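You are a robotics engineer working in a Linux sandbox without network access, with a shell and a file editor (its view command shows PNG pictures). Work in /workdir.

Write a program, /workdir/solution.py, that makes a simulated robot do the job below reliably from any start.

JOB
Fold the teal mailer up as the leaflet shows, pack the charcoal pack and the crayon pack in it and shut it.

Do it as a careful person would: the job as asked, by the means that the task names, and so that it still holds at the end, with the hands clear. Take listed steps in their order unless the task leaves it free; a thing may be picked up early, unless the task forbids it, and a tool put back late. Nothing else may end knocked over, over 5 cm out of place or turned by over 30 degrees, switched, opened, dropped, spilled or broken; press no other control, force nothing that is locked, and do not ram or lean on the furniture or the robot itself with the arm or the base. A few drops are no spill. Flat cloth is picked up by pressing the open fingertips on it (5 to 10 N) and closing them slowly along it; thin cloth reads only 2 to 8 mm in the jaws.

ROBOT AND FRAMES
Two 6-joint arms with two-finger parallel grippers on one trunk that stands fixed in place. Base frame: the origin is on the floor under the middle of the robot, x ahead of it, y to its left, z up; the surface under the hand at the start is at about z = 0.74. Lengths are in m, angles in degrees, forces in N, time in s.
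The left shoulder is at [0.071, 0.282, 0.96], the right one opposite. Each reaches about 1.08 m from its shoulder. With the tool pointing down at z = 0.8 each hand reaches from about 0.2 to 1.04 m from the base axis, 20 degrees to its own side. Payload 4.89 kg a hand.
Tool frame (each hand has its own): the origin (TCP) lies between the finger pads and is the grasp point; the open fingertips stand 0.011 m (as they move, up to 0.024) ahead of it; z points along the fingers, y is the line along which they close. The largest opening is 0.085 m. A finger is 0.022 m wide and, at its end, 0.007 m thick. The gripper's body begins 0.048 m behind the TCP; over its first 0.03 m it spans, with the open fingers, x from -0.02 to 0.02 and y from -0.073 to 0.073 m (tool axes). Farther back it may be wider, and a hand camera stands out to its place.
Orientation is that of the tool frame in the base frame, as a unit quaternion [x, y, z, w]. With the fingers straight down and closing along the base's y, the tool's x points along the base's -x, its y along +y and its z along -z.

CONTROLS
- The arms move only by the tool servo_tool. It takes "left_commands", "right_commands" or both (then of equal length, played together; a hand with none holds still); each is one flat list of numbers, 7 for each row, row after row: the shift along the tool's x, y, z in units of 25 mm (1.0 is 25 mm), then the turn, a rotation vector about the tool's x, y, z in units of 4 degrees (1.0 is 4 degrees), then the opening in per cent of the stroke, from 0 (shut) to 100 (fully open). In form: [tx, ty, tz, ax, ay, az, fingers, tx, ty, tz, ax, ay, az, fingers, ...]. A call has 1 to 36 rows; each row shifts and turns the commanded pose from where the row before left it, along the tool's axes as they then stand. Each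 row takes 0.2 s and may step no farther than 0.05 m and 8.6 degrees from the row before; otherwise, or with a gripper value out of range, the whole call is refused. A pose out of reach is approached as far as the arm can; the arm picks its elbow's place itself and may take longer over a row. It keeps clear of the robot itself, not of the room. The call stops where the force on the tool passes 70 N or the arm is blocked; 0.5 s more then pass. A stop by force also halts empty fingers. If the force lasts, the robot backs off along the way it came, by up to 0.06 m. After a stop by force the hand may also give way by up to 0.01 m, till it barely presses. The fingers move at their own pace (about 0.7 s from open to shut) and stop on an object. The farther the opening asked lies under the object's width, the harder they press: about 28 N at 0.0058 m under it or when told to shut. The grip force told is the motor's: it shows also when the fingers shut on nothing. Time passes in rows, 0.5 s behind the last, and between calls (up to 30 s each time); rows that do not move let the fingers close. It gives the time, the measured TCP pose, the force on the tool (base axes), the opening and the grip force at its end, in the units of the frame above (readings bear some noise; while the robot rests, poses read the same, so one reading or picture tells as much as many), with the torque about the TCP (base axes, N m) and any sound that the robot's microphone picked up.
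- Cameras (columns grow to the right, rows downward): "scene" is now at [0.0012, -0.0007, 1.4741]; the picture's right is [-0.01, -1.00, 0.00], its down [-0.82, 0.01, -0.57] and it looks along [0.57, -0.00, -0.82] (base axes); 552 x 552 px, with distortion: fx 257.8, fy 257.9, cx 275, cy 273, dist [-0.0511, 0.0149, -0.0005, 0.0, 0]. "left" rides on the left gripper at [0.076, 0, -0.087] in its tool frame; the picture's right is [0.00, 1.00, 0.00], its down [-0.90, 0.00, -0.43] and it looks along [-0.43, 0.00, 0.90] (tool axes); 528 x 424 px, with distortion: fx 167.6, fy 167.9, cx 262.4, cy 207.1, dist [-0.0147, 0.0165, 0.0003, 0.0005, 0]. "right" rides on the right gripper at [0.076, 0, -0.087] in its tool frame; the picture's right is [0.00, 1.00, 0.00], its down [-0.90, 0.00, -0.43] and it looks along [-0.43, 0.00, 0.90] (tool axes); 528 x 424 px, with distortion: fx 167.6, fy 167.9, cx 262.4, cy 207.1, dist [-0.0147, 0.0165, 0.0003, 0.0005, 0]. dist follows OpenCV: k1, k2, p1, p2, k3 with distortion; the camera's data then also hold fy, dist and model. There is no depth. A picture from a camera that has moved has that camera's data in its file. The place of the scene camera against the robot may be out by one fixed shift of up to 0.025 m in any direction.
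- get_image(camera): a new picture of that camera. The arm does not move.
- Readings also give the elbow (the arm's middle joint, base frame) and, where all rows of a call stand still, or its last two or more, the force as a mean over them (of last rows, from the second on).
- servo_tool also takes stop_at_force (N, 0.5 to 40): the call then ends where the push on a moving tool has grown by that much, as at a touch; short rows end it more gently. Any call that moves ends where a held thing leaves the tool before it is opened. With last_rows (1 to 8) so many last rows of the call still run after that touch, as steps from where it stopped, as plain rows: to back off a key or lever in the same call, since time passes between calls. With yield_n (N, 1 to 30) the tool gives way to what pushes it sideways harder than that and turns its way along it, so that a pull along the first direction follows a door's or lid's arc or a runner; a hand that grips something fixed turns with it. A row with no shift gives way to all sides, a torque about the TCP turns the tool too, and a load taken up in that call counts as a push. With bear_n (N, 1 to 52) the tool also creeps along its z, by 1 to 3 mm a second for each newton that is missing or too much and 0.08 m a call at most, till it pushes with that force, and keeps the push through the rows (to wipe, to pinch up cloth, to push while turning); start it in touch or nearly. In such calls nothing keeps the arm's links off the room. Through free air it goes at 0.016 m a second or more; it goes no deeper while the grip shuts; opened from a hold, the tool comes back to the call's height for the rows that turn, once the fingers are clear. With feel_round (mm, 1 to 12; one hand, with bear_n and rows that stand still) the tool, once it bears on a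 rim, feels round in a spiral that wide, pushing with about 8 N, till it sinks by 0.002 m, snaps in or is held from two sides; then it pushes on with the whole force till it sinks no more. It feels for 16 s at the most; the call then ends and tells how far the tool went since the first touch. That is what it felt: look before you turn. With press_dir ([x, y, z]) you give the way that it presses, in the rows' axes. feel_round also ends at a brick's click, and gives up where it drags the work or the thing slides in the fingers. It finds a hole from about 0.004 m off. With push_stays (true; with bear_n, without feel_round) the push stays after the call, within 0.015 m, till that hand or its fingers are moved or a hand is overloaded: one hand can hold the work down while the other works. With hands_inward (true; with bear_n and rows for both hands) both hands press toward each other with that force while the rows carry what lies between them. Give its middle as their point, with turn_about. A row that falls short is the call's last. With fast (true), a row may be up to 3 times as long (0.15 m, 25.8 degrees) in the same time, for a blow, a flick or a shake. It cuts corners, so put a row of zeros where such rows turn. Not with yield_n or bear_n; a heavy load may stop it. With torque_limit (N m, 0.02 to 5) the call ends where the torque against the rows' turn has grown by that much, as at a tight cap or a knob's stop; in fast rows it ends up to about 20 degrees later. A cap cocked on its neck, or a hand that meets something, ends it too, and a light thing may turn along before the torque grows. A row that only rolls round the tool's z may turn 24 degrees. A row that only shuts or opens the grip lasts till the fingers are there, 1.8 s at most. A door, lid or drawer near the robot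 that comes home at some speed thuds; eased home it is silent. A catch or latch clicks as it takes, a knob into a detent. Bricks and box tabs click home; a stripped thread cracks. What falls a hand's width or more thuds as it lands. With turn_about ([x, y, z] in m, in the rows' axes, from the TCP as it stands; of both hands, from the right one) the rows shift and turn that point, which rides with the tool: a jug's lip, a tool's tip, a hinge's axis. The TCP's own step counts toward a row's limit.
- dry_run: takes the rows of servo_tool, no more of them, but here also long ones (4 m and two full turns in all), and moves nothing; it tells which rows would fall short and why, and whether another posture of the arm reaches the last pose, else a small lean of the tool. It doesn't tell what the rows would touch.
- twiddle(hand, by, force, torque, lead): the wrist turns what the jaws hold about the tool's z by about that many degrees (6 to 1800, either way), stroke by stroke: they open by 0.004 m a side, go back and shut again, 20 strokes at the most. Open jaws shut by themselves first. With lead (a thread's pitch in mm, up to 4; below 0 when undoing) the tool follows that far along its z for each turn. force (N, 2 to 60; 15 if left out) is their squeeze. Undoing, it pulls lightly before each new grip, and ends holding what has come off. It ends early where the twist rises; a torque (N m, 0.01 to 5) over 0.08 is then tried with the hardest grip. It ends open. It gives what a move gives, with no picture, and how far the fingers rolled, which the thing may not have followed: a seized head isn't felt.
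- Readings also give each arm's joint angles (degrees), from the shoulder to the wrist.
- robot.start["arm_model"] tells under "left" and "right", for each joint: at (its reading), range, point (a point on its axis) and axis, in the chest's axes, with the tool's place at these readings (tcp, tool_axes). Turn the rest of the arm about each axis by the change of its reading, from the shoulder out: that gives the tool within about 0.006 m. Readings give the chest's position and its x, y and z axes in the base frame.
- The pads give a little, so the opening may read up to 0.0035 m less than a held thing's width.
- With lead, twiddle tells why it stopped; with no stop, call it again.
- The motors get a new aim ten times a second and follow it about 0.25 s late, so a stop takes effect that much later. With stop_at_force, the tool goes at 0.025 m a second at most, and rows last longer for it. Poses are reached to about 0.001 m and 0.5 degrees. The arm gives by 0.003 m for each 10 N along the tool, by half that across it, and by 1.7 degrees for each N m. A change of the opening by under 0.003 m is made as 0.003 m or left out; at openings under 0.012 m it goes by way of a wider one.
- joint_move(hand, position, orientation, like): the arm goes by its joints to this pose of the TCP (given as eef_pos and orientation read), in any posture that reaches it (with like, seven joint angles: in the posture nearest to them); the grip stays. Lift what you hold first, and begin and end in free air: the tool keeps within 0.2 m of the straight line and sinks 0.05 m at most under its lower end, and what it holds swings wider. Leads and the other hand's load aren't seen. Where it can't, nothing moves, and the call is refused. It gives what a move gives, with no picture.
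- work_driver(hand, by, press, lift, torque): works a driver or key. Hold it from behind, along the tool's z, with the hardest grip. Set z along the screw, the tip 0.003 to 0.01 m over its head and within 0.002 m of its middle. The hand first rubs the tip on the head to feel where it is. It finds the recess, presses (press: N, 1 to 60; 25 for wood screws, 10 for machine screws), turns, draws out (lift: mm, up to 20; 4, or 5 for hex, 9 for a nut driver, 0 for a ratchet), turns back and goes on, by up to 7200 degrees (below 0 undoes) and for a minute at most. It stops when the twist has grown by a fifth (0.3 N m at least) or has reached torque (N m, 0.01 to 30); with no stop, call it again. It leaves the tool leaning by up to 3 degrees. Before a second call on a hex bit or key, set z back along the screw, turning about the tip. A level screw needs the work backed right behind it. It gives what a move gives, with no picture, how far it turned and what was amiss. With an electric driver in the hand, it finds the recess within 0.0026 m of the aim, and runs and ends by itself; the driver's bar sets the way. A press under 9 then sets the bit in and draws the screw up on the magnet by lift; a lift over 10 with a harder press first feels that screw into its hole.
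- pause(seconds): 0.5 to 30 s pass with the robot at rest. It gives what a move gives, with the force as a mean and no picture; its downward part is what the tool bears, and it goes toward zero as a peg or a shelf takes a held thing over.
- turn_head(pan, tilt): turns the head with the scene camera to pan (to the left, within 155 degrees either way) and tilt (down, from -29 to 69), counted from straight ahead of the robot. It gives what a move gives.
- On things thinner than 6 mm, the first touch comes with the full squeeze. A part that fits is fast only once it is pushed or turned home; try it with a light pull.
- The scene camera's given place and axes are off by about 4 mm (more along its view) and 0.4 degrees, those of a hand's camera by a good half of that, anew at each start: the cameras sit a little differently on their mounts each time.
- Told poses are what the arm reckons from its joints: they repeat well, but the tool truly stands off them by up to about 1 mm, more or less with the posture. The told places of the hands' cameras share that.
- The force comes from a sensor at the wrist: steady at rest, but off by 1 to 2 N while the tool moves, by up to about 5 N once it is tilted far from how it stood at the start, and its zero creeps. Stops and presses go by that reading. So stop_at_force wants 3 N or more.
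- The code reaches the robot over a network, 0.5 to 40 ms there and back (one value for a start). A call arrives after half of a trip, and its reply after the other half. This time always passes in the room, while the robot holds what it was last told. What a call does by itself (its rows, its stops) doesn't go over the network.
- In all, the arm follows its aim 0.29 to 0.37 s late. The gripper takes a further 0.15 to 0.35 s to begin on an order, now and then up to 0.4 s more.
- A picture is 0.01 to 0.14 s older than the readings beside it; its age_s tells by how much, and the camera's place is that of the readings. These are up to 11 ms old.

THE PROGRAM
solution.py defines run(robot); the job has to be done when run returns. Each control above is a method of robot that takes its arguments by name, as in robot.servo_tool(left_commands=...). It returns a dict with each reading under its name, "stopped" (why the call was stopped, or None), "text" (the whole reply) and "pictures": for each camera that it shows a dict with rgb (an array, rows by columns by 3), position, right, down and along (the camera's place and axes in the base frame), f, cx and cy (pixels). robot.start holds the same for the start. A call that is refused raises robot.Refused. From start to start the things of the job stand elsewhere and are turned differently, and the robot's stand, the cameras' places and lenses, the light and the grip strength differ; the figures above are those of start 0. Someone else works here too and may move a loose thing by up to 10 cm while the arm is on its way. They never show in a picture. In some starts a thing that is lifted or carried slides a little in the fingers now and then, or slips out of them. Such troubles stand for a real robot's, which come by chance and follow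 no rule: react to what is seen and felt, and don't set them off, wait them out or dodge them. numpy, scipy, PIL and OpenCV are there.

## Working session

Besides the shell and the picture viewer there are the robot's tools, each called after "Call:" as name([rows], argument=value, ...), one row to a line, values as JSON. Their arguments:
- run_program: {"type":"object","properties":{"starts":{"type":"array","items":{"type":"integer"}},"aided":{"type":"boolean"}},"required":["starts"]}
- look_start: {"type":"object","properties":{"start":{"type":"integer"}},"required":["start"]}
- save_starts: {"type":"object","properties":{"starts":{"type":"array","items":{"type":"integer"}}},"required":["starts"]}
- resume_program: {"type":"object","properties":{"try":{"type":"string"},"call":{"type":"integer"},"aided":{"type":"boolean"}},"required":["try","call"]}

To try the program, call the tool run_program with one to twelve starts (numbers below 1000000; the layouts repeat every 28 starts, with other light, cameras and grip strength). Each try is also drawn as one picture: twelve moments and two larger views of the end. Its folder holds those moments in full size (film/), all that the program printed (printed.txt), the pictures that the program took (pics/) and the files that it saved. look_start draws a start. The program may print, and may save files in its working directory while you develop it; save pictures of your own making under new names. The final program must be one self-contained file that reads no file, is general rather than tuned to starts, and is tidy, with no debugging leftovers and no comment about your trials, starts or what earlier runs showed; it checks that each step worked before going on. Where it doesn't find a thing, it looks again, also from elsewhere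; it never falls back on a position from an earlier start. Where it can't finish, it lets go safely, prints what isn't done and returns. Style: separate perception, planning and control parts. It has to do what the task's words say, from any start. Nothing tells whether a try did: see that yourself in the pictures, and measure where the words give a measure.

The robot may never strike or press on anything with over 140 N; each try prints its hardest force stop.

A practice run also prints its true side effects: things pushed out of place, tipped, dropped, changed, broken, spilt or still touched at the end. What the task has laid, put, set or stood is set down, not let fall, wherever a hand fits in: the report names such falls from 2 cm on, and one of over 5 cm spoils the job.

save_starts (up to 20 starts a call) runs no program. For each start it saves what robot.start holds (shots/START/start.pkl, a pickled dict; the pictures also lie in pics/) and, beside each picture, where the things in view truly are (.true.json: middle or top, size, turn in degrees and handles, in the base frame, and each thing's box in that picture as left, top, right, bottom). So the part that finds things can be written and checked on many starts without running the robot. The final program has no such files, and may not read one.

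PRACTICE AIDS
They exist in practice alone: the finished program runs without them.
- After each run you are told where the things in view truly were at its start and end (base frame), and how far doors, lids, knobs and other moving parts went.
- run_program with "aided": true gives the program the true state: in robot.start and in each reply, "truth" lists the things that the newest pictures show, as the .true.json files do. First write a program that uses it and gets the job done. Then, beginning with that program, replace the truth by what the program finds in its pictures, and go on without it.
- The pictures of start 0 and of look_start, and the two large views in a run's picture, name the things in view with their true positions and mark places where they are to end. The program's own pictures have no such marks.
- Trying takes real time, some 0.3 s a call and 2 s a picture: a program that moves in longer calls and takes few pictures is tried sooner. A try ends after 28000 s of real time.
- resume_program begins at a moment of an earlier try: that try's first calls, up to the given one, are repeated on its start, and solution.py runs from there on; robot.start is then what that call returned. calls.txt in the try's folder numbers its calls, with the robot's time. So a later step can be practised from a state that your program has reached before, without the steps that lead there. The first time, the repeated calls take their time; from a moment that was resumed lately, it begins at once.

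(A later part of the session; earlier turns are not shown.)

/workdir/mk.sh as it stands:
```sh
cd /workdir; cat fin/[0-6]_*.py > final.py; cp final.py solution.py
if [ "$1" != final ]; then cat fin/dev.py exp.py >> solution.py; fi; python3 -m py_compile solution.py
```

```bash
cd /workdir && sed -n 1,260p fin/6_job.py
```

```text
# ================================================================== the job

TRIES = 4
GRIP_HEIGHT = 5.5  # of the fingertips, above the underside of a pack that they hold


class Job:
    """The steps of the job in their order. Each is checked by a look, and tried again where it hasn't worked."""

    def __init__(self, robot):
        self.robot, self.arms, self.eyes = robot, Arms(robot), Eyes(robot)
        self.box = self.edge = self.spot = None
        self.flat = True
        self.slack = {}  # how far each crease may have moved between two looks
        self.unsure = ()  # the creases that have been worked on since the last look
        self.packs = {}  # where each pack was last seen
        self.holder = None  # the hand that pinches the front wall
        self.locked, self.packed = set(), []

    def do(self):
        self.clear_the_way(self.survey())
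        self.achieve('the blank is not squared up', lambda: squared(self.box.frame, self.spot, self.edge.yaw),
                     self.square_up, tries=7)
        self.achieve('the cameras do not agree on the blank', lambda: self.eyes.mounts['left'].any(), self.calibrate)
        self.fold('right', 'back wall', 72, self.raise_back_wall)
        self.fold('right', 'front wall', 66, self.raise_front_wall)
        for hand in HANDS:
            self.fold(hand, f'{hand} back ear', 68, self.fold_flap, back_ear_paths)
            self.fold(hand, f'{hand} front ear', 68, self.fold_flap, front_ear_paths)
        for hand in HANDS[::-1]:
            self.achieve(f'the {hand} side wall is not locked', lambda: hand in self.locked, self.make_side, hand, self.arms.clicks)
        for hand in HANDS:
            self.fold(hand, f'{hand} wing', 80, self.fold_flap, wing_paths)
        self.fold('right', 'tuck', 55, self.fold_tuck)
        for name in PACKS:
            self.achieve(f'the {name} is not in the mailer', lambda: name in self.packed, self.pack, name, tries=6)
        self.fold('right', 'lid', 84, self.shut_lid)

    # ---- trying, looking and backing off

    def achieve(self, failure, done, step, *args, tries=TRIES):
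        for _ in range(tries):
            if done():
                return
            try:
                step(*args)
            except Hitch as hitch:
                print(f'{failure} yet ({hitch}); backing off')
                self.back_off()
                self.look(OTHER[self.holder or 'left'])
        if not done():
            raise Unfinished(failure)

    def fold(self, hand, crease, least, step, *args):
        """Has a step fold a crease, till the hand's camera sees it rest at the least angle or more."""
        def attempt():
            step(hand, crease, *args)
            self.look(hand)

        self.achieve(f'the {crease} is not folded', lambda: self.box.angles[crease] >= least, attempt)

    def work_on(self, *creases):
        self.unsure = creases
        self.slack.update(dict.fromkeys(creases, 6))

    def waiting_pose(self, hand):
        return over_blank(self.box.frame, hand) if self.flat else station(self.box.frame, hand)

    def look(self, hand):
        """Measures the mailer with this hand's camera, and from other places where that shows too little of it."""
        for shift in ((0, 0, 0), (40, -50, 50), (110, 0, 110)):
            self.arms.go(hand, self.waiting_pose(hand).shifted(vec(shift[1], -SIDE[hand] * shift[0], shift[2])))
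            picture = self.eyes.take(hand)
            found = track_mailer([picture], self.box, self.slack, self.unsure)
            if found:
                self.box, self.unsure = found, ()
                return picture
            self.box = search_mailer(self.eyes.take('scene'), self.box, range(-60, 61, 6), 240)
        raise Unfinished('the mailer is not to be seen as it should be')

    def back_off(self):
        """Draws the free hands back along their fingers, and up to where they wait."""
        for hand in HANDS:
            pose = self.arms.pose(hand)
            if hand != self.holder and pose.tip[2] < TABLE_TOP + 205:
                pose = pose.opened(max(pose.opening, self.arms.width(hand) + 12) if self.arms.width(hand) > 1.5 else 0)
                back = pose.shifted(-45 * pose.rot.apply(UP))
                self.arms.go(hand, dwell(pose, 0.8) + [back, back.shifted(max(0, TABLE_TOP + 110 - back.tip[2]) * UP)], 12.0)
                self.withdraw(hand)

    def withdraw(self, hand):
        way = [] if self.flat else [gate(self.box.frame, hand, self.arms.opening[hand])]
        self.arms.go(hand, way + [self.waiting_pose(hand)])

    # ---- finding the things and bringing the blank to the table's edge

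    def overview(self, pan=0.0, tilt=50.0):
        self.robot.turn_head(pan=pan, tilt=tilt)
        self.arms.move({hand: parked(hand) for hand in HANDS})
        return self.eyes.take('scene')

    def survey(self):
        """Finds the blank and the table's edge. Returns the head camera's picture of the table."""
        for pan, tilt in ((0, 50), (25, 42), (-25, 42)):
            scene = self.overview(pan, tilt)
            guess = search_mailer(scene, Mailer(Frame((750, 0), 0)), range(0, 360, 6), 480)
            self.box = track_mailer([scene], guess, {})
            if self.box and find_edge(scene, Chart(half=(600, 400))):
                break
        else:
            raise Unfinished('the flat mailer is not to be seen on the table')
        close = self.look('left' if self.box.frame.out(BLANK_MIDDLE)[1] > 0 else 'right')
        self.eyes.calibrate([close, self.eyes.take('scene')], self.box, ['scene'])
        scene.remount(self.eyes.mounts['scene'])
        self.edge = find_edge(scene, Chart(half=(600, 400)))
        return scene

    def clear_the_way(self, scene):
        """Sets aside a pack that lies where the blank is going to pass."""
        chart = Chart(cell=5.0)
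        for name in PACKS:
            self.packs[name] = find_pack(scene, name, Frame((750, 0), 0), 640) or self.seek_pack(name)
        things = self.box.faces() + [on_table(scene.eye, pack_corners(*item)) for item in self.packs.items()]
        table = table_top(scene, chart) | (chart.room(1 - chart.draw(things), open_sides=True) < 25)
        place_on_table = self.edge.into(chart.points.reshape(-1, 3)).reshape(chart.points.shape)
        table &= place_on_table[..., 1] > 0
        blocked = ~table & (np.abs(place_on_table[..., 0]) < BLANK_RADIUS) & (place_on_table[..., 1] > 250)
        free_depth = place_on_table[blocked, 1].min(initial=600)
        self.spot = turning_spot(self.edge, free_depth)
        clearance = chart.room(1 - chart.draw(swept_by_the_work(self.box, self.edge, self.spot)), open_sides=True)
        room = (chart.room(table) > 20) & (place_on_table[..., 1] < free_depth - 50)

        def clear(name):
            return (clearance[chart.draw([pack_corners(name, self.packs[name])]) > 0] > 15).all()

        for name in PACKS:
            others = chart.draw([pack_corners(*item) for item in self.packs.items() if item[0] != name])
            for margin in (55, 40, 25):
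                free = room & (clearance > margin) & (chart.room(1 - others, open_sides=True) > 30)
                goal = parking_place(chart, free, name, self.packs[name])
                if goal:
                    self.achieve(f'the {name} is not out of the way', lambda: clear(name), self.set_aside, name, goal)
                    break

    def slide(self, frames, points):
        """Takes the blank through the frames, with each hand's fingertips at a point of its rim."""
        self.arms.move({hand: stroke_path(frames, hand, points[hand]) for hand in HANDS})
        self.box = self.box.moved(frames[-1])
        self.arms.move({hand: self.waiting_pose(hand) for hand in HANDS})

    def square_up(self):
        self.slide(*next_stroke(self.box.frame, self.spot, self.edge.yaw))
        self.look('right')

    def calibrate(self):
        """Looks at the blank with each hand spun three ways, to learn how the hands' cameras sit."""
        pictures = []
        for hand in HANDS:
            self.arms.go(OTHER[hand], over_blank(self.box.frame, OTHER[hand], 330))
            for spin, height in ((0, 230), (-90, 320), (0, 340), (90, 320)):
                self.arms.go(hand, over_blank(self.box.frame, hand, 70, height, spin))
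                pictures.append(self.eyes.take(hand))
            self.arms.go(hand, over_blank(self.box.frame, hand, 330 if hand == HANDS[0] else 130))
        seen = [track_mailer([picture], self.box, {}) for picture in pictures]
        self.box = seen[-1] or self.box
        if all(box and box.frame.gap(self.box.frame) < 16 for box in seen):
            self.box = self.eyes.calibrate(pictures, self.box, HANDS)

    def bring_to_edge(self, within):
        """Slides the blank till its front wall juts out over the table's edge."""
        for _ in range(TRIES):
            picture = self.look('right')
            self.edge = find_edge(picture, Chart(self.edge.origin, (90, 360), 2.0)) or self.edge
            depth, skew = off_the_edge(self.box.frame, self.edge)
            if self.flat and (skew > 50 or abs(self.box.frame.origin[1]) > 60):
                self.slide(*next_stroke(self.box.frame, self.spot, self.edge.yaw))
            elif max(abs(depth), skew) > within:
                self.slide(*edge_stroke(self.box.frame, self.edge))
            else:
                return
        raise Unfinished('the blank does not come to the edge')

    # ---- the front and back walls

    def raise_back_wall(self, _, crease):
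        arms = self.arms
        if self.box.angles[crease] < 15:
            self.bring_to_edge(4)
            self.work_on(crease)
            self.tip_lid_onto_fingers()
        else:
            self.work_on(crease)
            ready = lid_prop(self.box.frame, self.box.angles[crease] - 12)
            arms.go('right', [ready.shifted(aside(self.box.frame, 'right', 150, up)) for up in (60, 0)] + [ready])
        frame = self.box.frame
        self.flat = False
        arms.hold_down('left', place(frame, (-30, 15, 5.5), stance(0, -15, -15)), 40)
        start = max(10, self.box.angles[crease] - 12)
        arms.go('right', [lid_prop(frame, angle) for angle in (*sweep(start, 100, 10), *sweep(90, 45))], 25.0)
        self.box = self.box.bent({crease: 50})
        arms.lift('left', 20)
        arms.hold_down('left', place(frame, (-157, 0, 7), stance(0, -35)), 40)
        arms.go('right', [lid_prop(frame, angle) for angle in sweep(50, 130, 10)] + [lid_prop(frame, *at) for at in
                          ((132, 150, 60), (132, 100, 35), (132, 56, 5), (136, 54, 5))], 25.0)
        arms.press('right', 28, 6.6)
        arms.lift('right', 7)
        away = [lid_prop(frame, *at) for at in ((128, 56, 5), (128, 100, 35), (125,), (110,), (95,), (80,), (72,))]
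        arms.go('right', away + [away[-1].shifted(aside(frame, 'right', 130, 30))], 30.0)
        self.box = self.box.bent({crease: 85, 'left back ear': -15, 'right back ear': -15})
        self.slack.update({'left back ear': 6, 'right back ear': 6})
        arms.lift('left', 57)
        arms.move({'left': [gate(frame, 'left'), station(frame, 'left')],
                   'right': [place(frame, (230, 20, 240), slant('right', 0, 25, 50)), station(frame, 'right')]})

    def tip_lid_onto_fingers(self):
        arms, frame = self.arms, self.box.frame
        arms.move({'left': [seesaw(frame, 120), seesaw(frame, 30), seesaw(frame, 20)],
                   'right': [place(frame, (130, 200, 110), stance(-30, 20)), under_lid(frame, 60, 40), under_lid(frame, 60, 8)]})
        arms.move({'left': seesaw(frame, -5), 'right': under_lid(frame, 60)}, 5.0, stop_at_force=15.0)
        arms.go('right', under_lid(frame), 15.0)
        arms.go('left', [seesaw(frame, height) for height in (-2, 1, 5, 40)])

    def raise_front_wall(self, _, crease):
        arms = self.arms
        if self.box.angles[crease] < 45:
            self.bring_to_edge(22)
        self.work_on(crease)
        frame = self.box.frame
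        beside, under, fold, away = front_wall_paths(frame, self.box.angles[crease])
        hold = place(frame, (-40, 21, 6.5), stance(0, -20, -8))
        arms.move({'left': [gate(frame, 'left'), hold.shifted(60 * UP)], 'right': beside})
        arms.hold_down('left', hold, 40)
        arms.feel('right', under)
        arms.go('right', fold, 9.0)
        arms.go('right', away, 20.0)
        self.box = self.box.bent({crease: 78})
        arms.lift('left', 63)
        arms.move({hand: [gate(frame, hand), station(frame, hand)] for hand in HANDS})

    # ---- holding the mailer by its front wall

    def pinching(self, hand):
        pose = pinch_pose(self.box.frame, hand)
        return self.holder == hand and 1.5 < self.arms.width(hand) < 5 and np.linalg.norm(self.arms.pose(hand).tip - pose.tip) < 12

    def steady(self, hand):
        """Has this hand pinch the front wall and bear down, away from the table's edge; the other hand then looks."""
        if self.pinching(hand):
            return
        if self.holder:
            self.let_go()
            self.look(hand)
        arms, frame = self.arms, self.box.frame
        lean = 15 if len(self.locked) == 2 else 5
        out = 42 * cosd(self.box.angles['front wall'])

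        def astride(height, part, opening):
            return pinch_pose(frame, hand, height, out * part, opening, lean)
```

```bash
cd /workdir && sed -n 260,500p fin/6_job.py
```

```text
        arms.go(hand, [gate(frame, hand, 20), astride(125, 1, 44).shifted(aside(frame, hand, 40)), astride(80, 1, 44)])
        arms.feel(hand, astride(30, 1, 44))
        arms.go(hand, [astride(30, 0.6, 20), astride(30, 0.2, 8)] + dwell(astride(30, 0, 0), 1))
        if not 1.5 < arms.width(hand) < 5:
            raise Hitch('the jaws missed the front wall')
        self.holder = hand
        goal = away_from_edge(self.edge)
        if frame.gap(goal) > 35:
            arms.go(hand, [pinch_pose(at, hand, height, lean=lean) for at, height in ((frame, 34), (goal, 34), (goal, 30))], 15.0)
            self.box = self.box.moved(goal)
        arms.press(hand, 12, 0.8)
        self.box = self.box.bent({'front wall': 90})
        self.look(OTHER[hand])
        if not self.pinching(hand):
            raise Hitch('the mailer has shifted in the jaws')

    def let_go(self):
        hand, self.holder = self.holder, None
        pose = self.arms.pose(hand).shifted(self.box.frame.rot.apply([0, 0 if self.locked else -4, 0])).opened(36)
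        self.arms.go(hand, dwell(pose, 1) + [pose.shifted(self.box.frame.rot.apply([0, -4, 80]))], 25.0)
        self.withdraw(hand)
        if not self.locked:
            self.box = self.box.bent({'front wall': 80})

    # ---- the flaps and the side walls

    def fold_flap(self, hand, crease, paths):
        self.steady(OTHER[hand])
        self.work_on(crease)
        reach, fold, away = paths(self.box, hand)
        self.arms.go(hand, reach[:-1])
        self.arms.go(hand, reach[-1], 15.0)
        self.arms.go(hand, fold, 9.0)
        self.box = self.box.bent({crease: 88})
        self.arms.go(hand, away, 20.0)
        self.withdraw(hand)

    def make_side(self, hand, clicks_before):
        """Raises a side's outer wall, rolls its inner wall down over the ears and presses till the tabs click."""
        arms, other = self.arms, OTHER[hand]
        panels = [f'{hand} {name}' for name in ('outer wall', 'wall top', 'inner wall')]
        self.steady(other)
        self.work_on(*panels)
        frame = self.box.frame
        outer, _, inner = np.cumsum([self.box.angles[panel] for panel in panels])
        if outer < 15:
            self.reach_under_side(hand)
            outer, inner = 12, 12
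        elif inner < 235:
            ready = side_touch(frame, hand, outer, inner, 12)
            arms.go(hand, [gate(frame, hand), ready.shifted(aside(frame, hand, 45, 40)), ready])
        if inner < 235:
            rise, roll = side_paths(frame, hand, outer, inner)
            arms.go(hand, rise, 15.0)
            arms.go(hand, roll, 8.0)
            if arms.width(hand) > 19:
                raise Hitch('the inner wall does not come down')
            arms.go(hand, side_clamp(frame, hand, 24, 16))
        else:
            astride = [side_clamp(frame, hand, *at).shifted(aside(frame, hand, -10)) for at in ((95, 50, -10), (24, 50))]
            arms.go(hand, [gate(frame, hand, 40), astride[0]])
            arms.feel(hand, astride[1])
        for _ in range(2):
            arms.go(hand, dwell(side_clamp(frame, hand, 22, 8), 1) + [side_clamp(frame, hand, 15, 8)])
            if not 8.8 < arms.width(hand) < 13:
                raise Hitch('the jaws are not on the double wall')
            self.box = self.box.bent(dict.fromkeys(panels, 89.5))
            arms.press(hand, 50, 2.4)
            arms.go(hand, dwell(side_clamp(frame, hand, 17, 8), 0.4) + dwell(side_clamp(frame, hand, 20, 16), 0.6), 10.0)
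            if arms.clicks >= clicks_before + 2:
                break
        arms.go(hand, dwell(side_clamp(frame, hand, 20, 30), 0.6) + [side_clamp(frame, hand, 95, 30, -10)])
        self.withdraw(hand)
        square = panels + [f'{hand} front ear', f'{hand} back ear', 'front wall', 'back wall']
        self.box = self.box.bent(dict.fromkeys(square, 89.5))
        if arms.clicks > clicks_before:
            self.locked.add(hand)
            self.slack.update(dict.fromkeys(square, 0.7))
            self.unsure = ()
        self.look(hand)

    def reach_under_side(self, hand):
        """The holding hand tips the mailer, so that the other one's fingers get under the flat side."""
        arms, frame, other = self.arms, self.box.frame, OTHER[hand]
        under = under_side(frame, hand)
        arms.move({other: [pinch_pose(frame, other, 31), pinch_pose(frame, other, 32, roll=5.5)],
                   hand: [under.shifted(aside(frame, hand, 50, 60)), under.shifted(aside(frame, hand, 45, 5))]}, 25.0)
        arms.go(hand, under, 15.0)
        arms.move({other: pinch_pose(frame, other), hand: side_touch(frame, hand, 12, 12)}, 10.0)
        arms.press(other, 10)
        if not self.pinching(other):
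            raise Hitch('the mailer has slid in the jaws')

    def fold_tuck(self, hand, crease):
        """Grips the tuck, bends the lid back out of the packs' way, and folds the tuck forward."""
        self.steady(OTHER[hand])
        arms, frame = self.arms, self.box.frame
        lid, tuck = self.box.angles['lid'] + self.box.angles['back wall'] - 90, self.box.angles[crease]

        def grip(*args):
            return tuck_grip(frame, hand, *args)

        self.work_on('lid', crease)
        above = grip(lid, tuck, 50, 75)
        arms.go(hand, [place(frame, (SIDE[hand] * 170, 30, 250), stance(SIDE[hand] * 45), 50), above])
        arms.feel(hand, grip(lid, tuck, 50))
        arms.go(hand, [grip(lid, tuck, 20), grip(lid, tuck, 8)] + dwell(grip(lid, tuck), 1))
        if not 1.5 < arms.width(hand) < 5:
            raise Hitch('the jaws missed the tuck')
        back = [grip(angle, max(-angle, tuck)) for angle in sweep(lid, -68)]
        arms.go(hand, back + [grip(-68, angle) for angle in sweep(83, 132)] + dwell(grip(-68, 132), 3.6), 8.0)
        self.box = self.box.bent({'lid': -33, crease: 75})
        arms.go(hand, [grip(-50, 108), grip(-35, 80)] + dwell(grip(-35, 80, 30), 0.8) + [grip(-35, 80, 30, 85)], 15.0)
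        arms.go(hand, place(frame, (SIDE[hand] * 170, 30, 240), stance(SIDE[hand] * 45), 30))

    # ---- the packs

    def seek_pack(self, name):
        """Looks over the table for a pack, with the head camera and then with the hands' cameras."""
        anywhere = Frame((750, 0), 0)
        for pan in (0, 30, -30):
            found = find_pack(self.overview(pan), name, anywhere, 640)
            if found:
                return found
        for hand in HANDS:
            for x, y in ((520, 400), (740, 400), (700, 150), (500, 150)):
                self.arms.go(hand, place(Frame((x, -SIDE[hand] * y), SQUARE), (0, 0, 270), stance()))
                found = find_pack(self.eyes.take(hand), name, anywhere, 640)
                if found:
                    return found
            self.arms.go(hand, parked(hand))
        raise Unfinished(f'the {name} is not to be seen')

    def pick_up(self, name):
        """Takes a pack across its width with the hand on its side. Returns that hand."""
        arms, width = self.arms, PACKS[name][1]
        for _ in range(TRIES):
            frame = self.packs[name]
            hand = 'left' if frame.origin[1] > self.box.frame.origin[1] else 'right'
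            hover = pack_grip(frame, 110, 85)
            arms.go(hand, [hover.shifted(110 * UP), hover])
            found = find_pack(self.eyes.take(hand), name, frame, 160)
            if found and found.gap(Frame(frame.origin, found.yaw - wrap(found.yaw - frame.yaw, 180)), 50) < 30:
                self.packs[name] = found
                break
            arms.lift(hand, 110)
            self.packs[name] = found or self.seek_pack(name)
        else:
            raise Hitch('it does not lie still')
        arms.go(hand, [pack_grip(found, 70, 80), pack_grip(found, 30, 76)])
        arms.feel(hand, pack_grip(found, GRIP_HEIGHT, 76), 8.0)
        arms.go(hand, [pack_grip(found, GRIP_HEIGHT, width + 6)] + dwell(pack_grip(found, GRIP_HEIGHT, width - 7), 1))
        arms.go(hand, pack_grip(found, 20, width - 7), 10.0)
        self.check_grip(hand, name)
        return hand

    def check_grip(self, hand, name):
        if abs(self.arms.width(hand) - PACKS[name][1]) > 4:
            raise Hitch('it is not between the jaws')

    def set_aside(self, name, goal):
        hand = self.pick_up(name)
        arms, width = self.arms, PACKS[name][1]
        arms.go(hand, pack_grip(goal, 20, width - 7), 25.0)
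        self.check_grip(hand, name)
        arms.go(hand, pack_grip(goal, GRIP_HEIGHT + 1, width - 7), 4.0)
        arms.go(hand, dwell(pack_grip(goal, GRIP_HEIGHT + 1, 76), 1) + [pack_grip(goal, 110, 76)])
        self.packs[name] = find_pack(self.eyes.take(hand), name, goal, 160) or goal
        arms.go(hand, [pack_grip(goal, 200, 40), self.waiting_pose(hand)])

    def pack(self, name):
        """Lays a pack in the middle of the mailer, on top of what is in it."""
        if self.holder:
            hand = self.holder
            self.let_go()
            self.look(hand)
        hand = self.pick_up(name)
        arms, frame, (_, width, height) = self.arms, self.box.frame, PACKS[name]
        bottom = CARD + sum(PACKS[other][2] for other in self.packed)
        x, y, _ = frame.into(self.packs[name].origin)

        def carry(*at, opening=width - 7, **where):
            return box_grip(frame, hand, *at, opening, **where)

        arms.go(hand, [pack_grip(self.packs[name], 30, width - 7), carry(30, x=max(abs(x), 240), y=y),
                       carry(30, x=240, y=-50), carry(95, x=215, y=-50)], 30.0)
        self.check_grip(hand, name)
        arms.go(hand, [carry(95, x=20, y=-50), carry(90, y=-10), carry(85)], 35.0)
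        self.check_grip(hand, name)
        low = bottom + GRIP_HEIGHT + 1.5
        arms.feel(hand, carry(max(low + 8, 24)), 10.0)
        arms.go(hand, carry(low), 4.0)
        arms.go(hand, dwell(carry(low, opening=width + 4), 1))
        arms.go(hand, [carry(75, opening=width + 4), carry(130, opening=width + 4, y=-50)], 15.0)
        self.withdraw(hand)
        found = find_pack(self.look(hand), name, self.box.frame, 60, bottom)
        if found and np.all(np.abs(self.box.frame.into(found.origin)[:2]) < (30, 25)):
            self.packed.append(name)

    # ---- the lid

    def shut_lid(self, hand, crease):
        arms, other, frame = self.arms, OTHER[hand], self.box.frame
        self.work_on(crease)
        above, ready, swing, home = lid_paths(self.box, hand)
        arms.go(other, [gate(frame, other), wall_hold(frame, other).shifted(35 * UP)])
        arms.hold_down(other, wall_hold(frame, other), 25)
        arms.go(hand, above)
        arms.feel(hand, ready)
        arms.go(hand, swing, 8.0)
        arms.go(hand, home, 6.0)
        self.box = self.box.bent({crease: 90, 'tuck': 89, 'left wing': 90, 'right wing': 90})
        arms.lift(hand, 100)
        arms.lift(other, 60)
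        arms.move({h: station(frame, h) for h in HANDS})

    def leave(self):
        """Lets go of the mailer and takes both hands well clear."""
        if self.holder:
            self.let_go()
        if self.box:
            self.back_off()
        self.arms.move({hand: self.arms.aim[hand].shifted(vec(0, -SIDE[hand] * 120, 20)) for hand in HANDS})


def run(robot):
    job = Job(robot)
    try:
        job.do()
        print('The mailer is folded, packed and shut.')
    except (Unfinished, Hitch, robot.Refused) as trouble:
        print(f'Not done: {trouble}.')
    try:
        job.leave()
    except (Hitch, robot.Refused) as trouble:
        print(f'The hands could not be taken clear: {trouble}.')
```

```bash
cd /workdir && bash mk.sh && python3 mock.py 0 2>&1 | tail -5
```

```text
start 0 The mailer is folded, packed and shut.
  calls 250 time 497 far: {}
```

Call:
run_program(starts=[0,9,24,15], aided=true)

```text
start 0: the program ran to its end; ended at 399 s after 181 calls; force stops 0; side effects: none; picture: runs/051_start0/film.png
truly, at the start (base frame, m): teal mailer middle [0.58, -0.016, 0.741], turned -84.0 degrees; charcoal pack middle [0.652, 0.329, 0.748], turned 64.0 degrees; teal mailer inside top [0.584, -0.016, 0.743], turned -84.0 degrees; crayon pack middle [0.484, -0.329, 0.748], turned 147.0 degrees; teal mailer right inner wall middle [0.602, -0.219, 0.741], turned to 0.0 degrees (shut 90.0, open 0.0); teal mailer right wall top middle [0.598, -0.185, 0.741], turned to 0.0 degrees (shut 90.0, open 0.0); teal mailer right front ear middle [0.51, -0.148, 0.741], turned to -0.0 degrees (shut 90.0, open 0.0); teal mailer right outer wall middle [0.595, -0.15, 0.741], turned to -0.0 degrees (shut 90.0, open 0.0); teal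 mailer left inner wall middle [0.559, 0.187, 0.741], turned to 0.0 degrees (shut 90.0, open 0.0); teal mailer left lid wing middle [0.737, 0.116, 0.741], turned to 0.0 degrees (shut 90.0, open 0.0); teal mailer left back ear middle [0.651, 0.116, 0.741], turned to 0.0 degrees (shut 90.0, open 0.0); teal mailer left wall top middle [0.563, 0.153, 0.741], turned to 0.0 degrees (shut 90.0, open 0.0); teal mailer right back ear middle [0.677, -0.13, 0.741], turned to 0.0 degrees (shut 90.0, open 0.0); teal mailer left outer wall middle [0.566, 0.118, 0.741], turned to -0.0 degrees (shut 90.0, open 0.0); teal mailer front wall middle [0.496, -0.025, 0.741], turned to 0.0 degrees (shut 90.0, open 0.0); teal mailer right lid wing middle [0.761, -0.113, 0.741], turned to 0.0 degrees (shut 90.0, open 0.0)
truly, at the end (base frame, m): teal mailer middle [0.544, 0.012, 0.741], turned -90.0 degrees; charcoal pack middle [0.652, 0.329, 0.748], turned 64.0 degrees; teal mailer inside top [0.548, 0.012, 0.743], turned -90.0 degrees; crayon pack middle [0.484, -0.329, 0.748], turned 147.0 degrees; teal mailer left lid wing middle [0.635, 0.128, 0.851], turned to 0.0 degrees (shut 90.0, open 0.0); teal mailer right lid wing middle [0.637, -0.102, 0.851], turned to -0.1 degrees (shut 90.0, open 0.0); teal mailer left inner wall middle [0.543, 0.217, 0.743], turned to 0.0 degrees (shut 90.0, open 0.0); teal mailer right wall top middle [0.546, -0.151, 0.757], turned to 98.4 degrees (shut 90.0, open 0.0); teal mailer left wall top middle [0.543, 0.182, 0.742], turned to 0.7 degrees (shut 90.0, open 0.0); teal mailer left back ear middle [0.585, 0.115, 0.778], turned to 85.0 degrees (shut 90.0, open 0.0); teal mailer right back ear middle [0.586, -0.089, 0.778], turned to 85.5 degrees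 (shut 90.0, open 0.0); teal mailer right inner wall middle [0.545, -0.12, 0.754], turned to 81.3 degrees (shut 90.0, open 0.0); teal mailer right outer wall middle [0.545, -0.122, 0.748], turned to 11.1 degrees (shut 90.0, open 0.0); teal mailer tuck flap middle [0.662, 0.013, 0.927], turned to 1.0 degrees (shut 90.0, open 0.0); teal mailer left outer wall middle [0.543, 0.147, 0.742], turned to 0.8 degrees (shut 90.0, open 0.0); teal mailer left front ear middle [0.508, 0.114, 0.775], turned to 84.4 degrees (shut 90.0, open 0.0)
truly, parts that move: teal mailer right inner wall turns from 90 (shut) to 0 (open) degrees: 0 at the start, 0 to 122.2 on the way, 81.3 at the end; teal mailer right wall top turns from 90 (shut) to 0 (open) degrees: 0 at the start, 0 to 99.8 on the way, 98.4 at the end; teal mailer right front ear turns from 90 (shut) to 0 (open) degrees: -0 at the start, -4.7 to 150 on the way, 95.2 at the end; teal mailer right outer wall turns from 90 (shut) to 0 (open) degrees: -0 at the start, -0 to 90.4 on the way, 11.1 at the end; teal mailer left inner wall turns from 90 (shut) to 0 (open) degrees: 0 at the start, 0 to 0 on the way, 0 at the end; teal mailer left lid wing turns from 90 (shut) to 0 (open) degrees: 0 at the start, 0 to 0 on the way, 0 at the end; teal mailer left back ear turns from 90 (shut) to 0 (open) degrees: 0 at the start, -37.2 to 148.3 on the way, 85 at the end; teal mailer left wall top turns from 90 (shut) to 0 (open) degrees: 0 at the start, 0 to 2.1 on the way, 0.7 at the end
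the right side wall is not locked yet (the inner wall does not come down); backing off
the right side wall is not locked yet (the jaws are not on the double wall); backing off
the right side wall is not locked yet (the jaws are not on the double wall); backing off
Not done: the right side wall is not locked.

start 9: the program ran to its end; ended at 747 s after 330 calls; force stops 0; side effects: kit charcoal was dropped, not set down; kit crayons was dropped, not set down; charcoal pack was let fall 14 cm into its place; crayon pack was let fall 9 cm into its place; picture: runs/051_start9/film.png
truly, at the start (base frame, m): teal mailer middle [0.818, 0.061, 0.741], turned 111.0 degrees; charcoal pack middle [0.746, 0.39, 0.748], turned 9.0 degrees; teal mailer inside top [0.814, 0.06, 0.743], turned 111.0 degrees; crayon pack middle [0.913, -0.257, 0.748], turned 63.0 degrees; teal mailer right lid wing middle [0.618, 0.109, 0.741], turned to 0.0 degrees (shut 90.0, open 0.0); teal mailer right inner wall middle [0.746, 0.252, 0.741], turned to 0.0 degrees (shut 90.0, open 0.0); teal mailer right back ear middle [0.695, 0.147, 0.741], turned to 0.0 degrees (shut 90.0, open 0.0); teal mailer right wall top middle [0.758, 0.22, 0.741], turned to 0.0 degrees (shut 90.0, open 0.0); teal mailer right outer wall middle [0.77, 0.187, 0.741], turned to -0.0 degrees (shut 90.0, open 0.0)
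truly, at the end (base frame, m): teal mailer middle [0.629, 0.17, 0.741], turned -16.0 degrees; charcoal pack middle [0.63, 0.177, 0.751], turned -17.0 degrees; teal mailer inside top [0.63, 0.174, 0.743], turned -16.0 degrees; crayon pack middle [0.76, 0.08, 0.748], turned 160.0 degrees; teal mailer tuck flap middle [0.655, 0.264, 0.912], turned to 74.9 degrees (shut 90.0, open 0.0); teal mailer right lid wing middle [0.734, 0.209, 0.861], turned to 93.4 degrees (shut 90.0, open 0.0); teal mailer lid middle [0.652, 0.252, 0.847], turned to -34.2 degrees (shut 90.0, open 0.0); teal mailer left lid wing middle [0.56, 0.259, 0.861], turned to 93.4 degrees (shut 90.0, open 0.0); teal mailer right wall top middle [0.725, 0.142, 0.805], turned to 87.4 degrees (shut 90.0, open 0.0); teal mailer right outer wall middle [0.728, 0.141, 0.773], turned to 89.6 degrees (shut 90.0, open 0.0); teal mailer back wall middle [0.644, 0.222, 0.773], turned to 88.9 degrees (shut 90.0, open 0.0); teal mailer right inner wall middle [0.721, 0.143, 0.774], turned to 91.9 degrees (shut 90.0, open 0.0); teal mailer front wall middle [0.614, 0.117, 0.773], turned to 89.1 degrees (shut 90.0, open 0.0); teal mailer left wall top middle [0.532, 0.197, 0.804], turned to 92.8 degrees (shut 90.0, open 0.0); teal mailer left back ear middle [0.541, 0.227, 0.772], turned to 89.5 degrees (shut 90.0, open 0.0); teal mailer left inner wall middle [0.536, 0.196, 0.773], turned to 86.6 degrees (shut 90.0, open 0.0)
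truly, parts that move: teal mailer right lid wing turns from 90 (shut) to 0 (open) degrees: 0 at the start, 0 to 161.7 on the way, 93.4 at the end; teal mailer right inner wall turns from 90 (shut) to 0 (open) degrees: 0 at the start, -0.8 to 122 on the way, 91.9 at the end; teal mailer right back ear turns from 90 (shut) to 0 (open) degrees: 0 at the start, -37 to 148.2 on the way, 89.5 at the end; teal mailer right wall top turns from 90 (shut) to 0 (open) degrees: 0 at the start, -0.6 to 89.4 on the way, 87.4 at the end; teal mailer right outer wall turns from 90 (shut) to 0 (open) degrees: -0 at the start, -0 to 90.4 on the way, 89.6 at the end; teal mailer right front ear turns from 90 (shut) to 0 (open) degrees: -0 at the start, -4.3 to 151.3 on the way, 89.5 at the end; teal mailer front wall turns from 90 (shut) to 0 (open) degrees: 0 at the start, -3.4 to 136.9 on the way, 89.1 at the end; teal mailer back wall turns from 90 (shut) to 0 (open) degrees: -0 at the start, -0.6 to 151.1 on the way, 88.9 at the end
Not done: row 1 steps farther than a row can; nothing moved.

start 24: the program ran to its end; ended at 401 s after 196 calls; force stops 0; side effects: none; picture: runs/051_start24/film.png
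truly, at the start (base frame, m): teal mailer middle [0.686, 0.015, 0.741], turned -86.0 degrees; charcoal pack middle [0.746, 0.404, 0.748], turned 44.0 degrees; teal mailer inside top [0.69, 0.015, 0.743], turned -86.0 degrees; crayon pack middle [0.819, -0.168, 0.748], turned 76.0 degrees; teal mailer right inner wall middle [0.699, -0.189, 0.741], turned to 0.0 degrees (shut 90.0, open 0.0); teal mailer right wall top middle [0.697, -0.155, 0.741], turned to 0.0 degrees (shut 90.0, open 0.0); teal mailer right outer wall middle [0.695, -0.12, 0.741], turned to -0.0 degrees (shut 90.0, open 0.0); teal mailer right front ear middle [0.61, -0.114, 0.741], turned to -0.0 degrees (shut 90.0, open 0.0); teal mailer right back ear middle [0.778, -0.103, 0.741], turned to 0.0 degrees (shut 90.0, open 0.0); teal mailer front wall middle [0.601, 0.009, 0.741], turned to 0.0 degrees (shut 90.0, open 0.0); teal mailer right lid wing middle [0.863, -0.089, 0.741], turned to 0.0 degrees (shut 90.0, open 0.0); teal mailer back wall middle [0.771, 0.021, 0.741], turned to -0.0 degrees (shut 90.0, open 0.0); teal mailer left inner wall middle [0.672, 0.219, 0.741], turned to 0.0 degrees (shut 90.0, open 0.0); teal mailer left front ear middle [0.593, 0.133, 0.741], turned to -0.0 degrees (shut 90.0, open 0.0); teal mailer left wall top middle [0.674, 0.184, 0.741], turned to 0.0 degrees (shut 90.0, open 0.0); teal mailer lid middle [0.855, 0.026, 0.741], turned to -0.0 degrees (shut 90.0, open 0.0)
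truly, at the end (base frame, m): teal mailer middle [0.654, 0.0, 0.741], turned -90.0 degrees; charcoal pack middle [0.746, 0.404, 0.748], turned 44.0 degrees; teal mailer inside top [0.658, 0.001, 0.743], turned -90.0 degrees; crayon pack middle [0.834, -0.286, 0.748], turned 0.0 degrees; teal mailer right lid wing middle [0.718, -0.115, 0.857], turned to -0.0 degrees (shut 90.0, open 0.0); teal mailer left lid wing middle [0.717, 0.116, 0.857], turned to 0.0 degrees (shut 90.0, open 0.0); teal mailer right wall top middle [0.654, -0.143, 0.794], turned to 35.4 degrees (shut 90.0, open 0.0); teal mailer right inner wall middle [0.654, -0.114, 0.808], turned to 73.1 degrees (shut 90.0, open 0.0); teal mailer left inner wall middle [0.653, 0.205, 0.743], turned to -0.0 degrees (shut 90.0, open 0.0); teal mailer left wall top middle [0.653, 0.17, 0.742], turned to 0.6 degrees (shut 90.0, open 0.0); teal mailer right outer wall middle [0.654, -0.123, 0.766], turned to 51.1 degrees (shut 90.0, open 0.0); teal mailer tuck flap middle [0.725, 0.001, 0.936], turned to 1.0 degrees (shut 90.0, open 0.0); teal mailer right back ear middle [0.686, -0.101, 0.773], turned to 86.0 degrees (shut 90.0, open 0.0); teal mailer left back ear middle [0.686, 0.103, 0.773], turned to 83.4 degrees (shut 90.0, open 0.0); teal mailer left outer wall middle [0.653, 0.136, 0.742], turned to 0.4 degrees (shut 90.0, open 0.0); teal mailer right front ear middle [0.618, -0.101, 0.775], turned to 85.8 degrees (shut 90.0, open 0.0)
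truly, parts that move: teal mailer right inner wall turns from 90 (shut) to 0 (open) degrees: 0 at the start, 0 to 123 on the way, 73.1 at the end; teal mailer right wall top turns from 90 (shut) to 0 (open) degrees: 0 at the start, 0 to 64.2 on the way, 35.4 at the end; teal mailer right outer wall turns from 90 (shut) to 0 (open) degrees: -0 at the start, -0 to 90.4 on the way, 51.1 at the end; teal mailer right front ear turns from 90 (shut) to 0 (open) degrees: -0 at the start, -5.9 to 150.1 on the way, 85.8 at the end; teal mailer right back ear turns from 90 (shut) to 0 (open) degrees: 0 at the start, -35.7 to 149 on the way, 86 at the end; teal mailer front wall turns from 90 (shut) to 0 (open) degrees: 0 at the start, -2.9 to 137.7 on the way, 79.5 at the end; teal mailer right lid wing turns from 90 (shut) to 0 (open) degrees: 0 at the start, 0 to 0 on the way, -0 at the end; teal mailer back wall turns from 90 (shut) to 0 (open) degrees: -0 at the start, -0.3 to 150.8 on the way, 85.6 at the end
the right side wall is not locked yet (the inner wall does not come down); backing off
the right side wall is not locked yet (the inner wall does not come down); backing off
the right side wall is not locked yet (the inner wall does not come down); backing off
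Not done: the right side wall is not locked.

start 15: the program ran to its end; ended at 550 s after 255 calls; force stops 0; side effects: kit charcoal was dropped, not set down; charcoal pack was let fall 17 cm into its place; picture: runs/051_start15/film.png
truly, at the start (base frame, m): teal mailer middle [0.716, 0.149, 0.741], turned 33.0 degrees; charcoal pack middle [0.735, 0.517, 0.748], turned 54.0 degrees; teal mailer inside top [0.714, 0.152, 0.743], turned 33.0 degrees; crayon pack middle [0.566, -0.14, 0.748], turned 112.0 degrees; teal mailer tuck flap middle [0.58, 0.358, 0.741], turned to -0.0 degrees (shut 90.0, open 0.0); teal mailer lid middle [0.624, 0.291, 0.741], turned to -0.0 degrees (shut 90.0, open 0.0); teal mailer left lid wing middle [0.527, 0.228, 0.741], turned to 0.0 degrees (shut 90.0, open 0.0); teal mailer right lid wing middle [0.72, 0.354, 0.741], turned to 0.0 degrees (shut 90.0, open 0.0); teal mailer left inner wall middle [0.546, 0.037, 0.741], turned to 0.0 degrees (shut 90.0, open 0.0); teal mailer left front ear middle [0.659, 0.011, 0.741], turned to -0.0 degrees (shut 90.0, open 0.0); teal mailer left wall top middle [0.574, 0.056, 0.741], turned to 0.0 degrees (shut 90.0, open 0.0); teal mailer back wall middle [0.669, 0.221, 0.741], turned to -0.0 degrees (shut 90.0, open 0.0); teal mailer left back ear middle [0.567, 0.151, 0.741], turned to 0.0 degrees (shut 90.0, open 0.0); teal mailer left outer wall middle [0.603, 0.075, 0.741], turned to -0.0 degrees (shut 90.0, open 0.0); teal mailer right back ear middle [0.774, 0.287, 0.741], turned to 0.0 degrees (shut 90.0, open 0.0); teal mailer front wall middle [0.763, 0.077, 0.741], turned to 0.0 degrees (shut 90.0, open 0.0)
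truly, at the end (base frame, m): teal mailer middle [0.634, 0.169, 0.741], turned -3.0 degrees; charcoal pack middle [0.637, 0.17, 0.751], turned -6.0 degrees; teal mailer inside top [0.634, 0.173, 0.743], turned -3.0 degrees; teal mailer tuck flap middle [0.64, 0.268, 0.911], turned to 74.9 degrees (shut 90.0, open 0.0); teal mailer lid middle [0.639, 0.255, 0.847], turned to -35.5 degrees (shut 90.0, open 0.0); teal mailer right lid wing middle [0.73, 0.231, 0.861], turned to 91.4 degrees (shut 90.0, open 0.0); teal mailer left lid wing middle [0.548, 0.242, 0.861], turned to 93.5 degrees (shut 90.0, open 0.0); teal mailer back wall middle [0.638, 0.223, 0.773], turned to 89.2 degrees (shut 90.0, open 0.0); teal mailer right wall top middle [0.734, 0.163, 0.805], turned to 83.3 degrees (shut 90.0, open 0.0); teal mailer left wall top middle [0.534, 0.175, 0.804], turned to 92.5 degrees (shut 90.0, open 0.0); teal mailer right inner wall middle [0.73, 0.163, 0.774], turned to 96.0 degrees (shut 90.0, open 0.0); teal mailer left inner wall middle [0.538, 0.175, 0.773], turned to 86.8 degrees (shut 90.0, open 0.0); teal mailer left outer wall middle [0.531, 0.175, 0.773], turned to 89.6 degrees (shut 90.0, open 0.0); teal mailer front wall middle [0.631, 0.115, 0.773], turned to 89.1 degrees (shut 90.0, open 0.0); leaflet middle [1.08, 0.151, 0.873], turned -89.0 degrees
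truly, parts that move: teal mailer tuck flap turns from 90 (shut) to 0 (open) degrees: -0 at the start, -0.6 to 131.3 on the way, 74.9 at the end; teal mailer lid turns from 90 (shut) to 0 (open) degrees: -0 at the start, -65.5 to 5.8 on the way, -35.5 at the end; teal mailer left lid wing turns from 90 (shut) to 0 (open) degrees: 0 at the start, 0 to 162.7 on the way, 93.5 at the end; teal mailer right lid wing turns from 90 (shut) to 0 (open) degrees: 0 at the start, 0 to 159.1 on the way, 91.4 at the end; teal mailer left inner wall turns from 90 (shut) to 0 (open) degrees: 0 at the start, -0.2 to 106.5 on the way, 86.8 at the end; teal mailer left front ear turns from 90 (shut) to 0 (open) degrees: -0 at the start, -5.7 to 149.6 on the way, 89.4 at the end; teal mailer left wall top turns from 90 (shut) to 0 (open) degrees: 0 at the start, -0.3 to 99 on the way, 92.5 at the end; teal mailer back wall turns from 90 (shut) to 0 (open) degrees: -0 at the start, -0.4 to 151.5 on the way, 89.2 at the end
Not done: row 1 steps farther than a row can; nothing moved.
```

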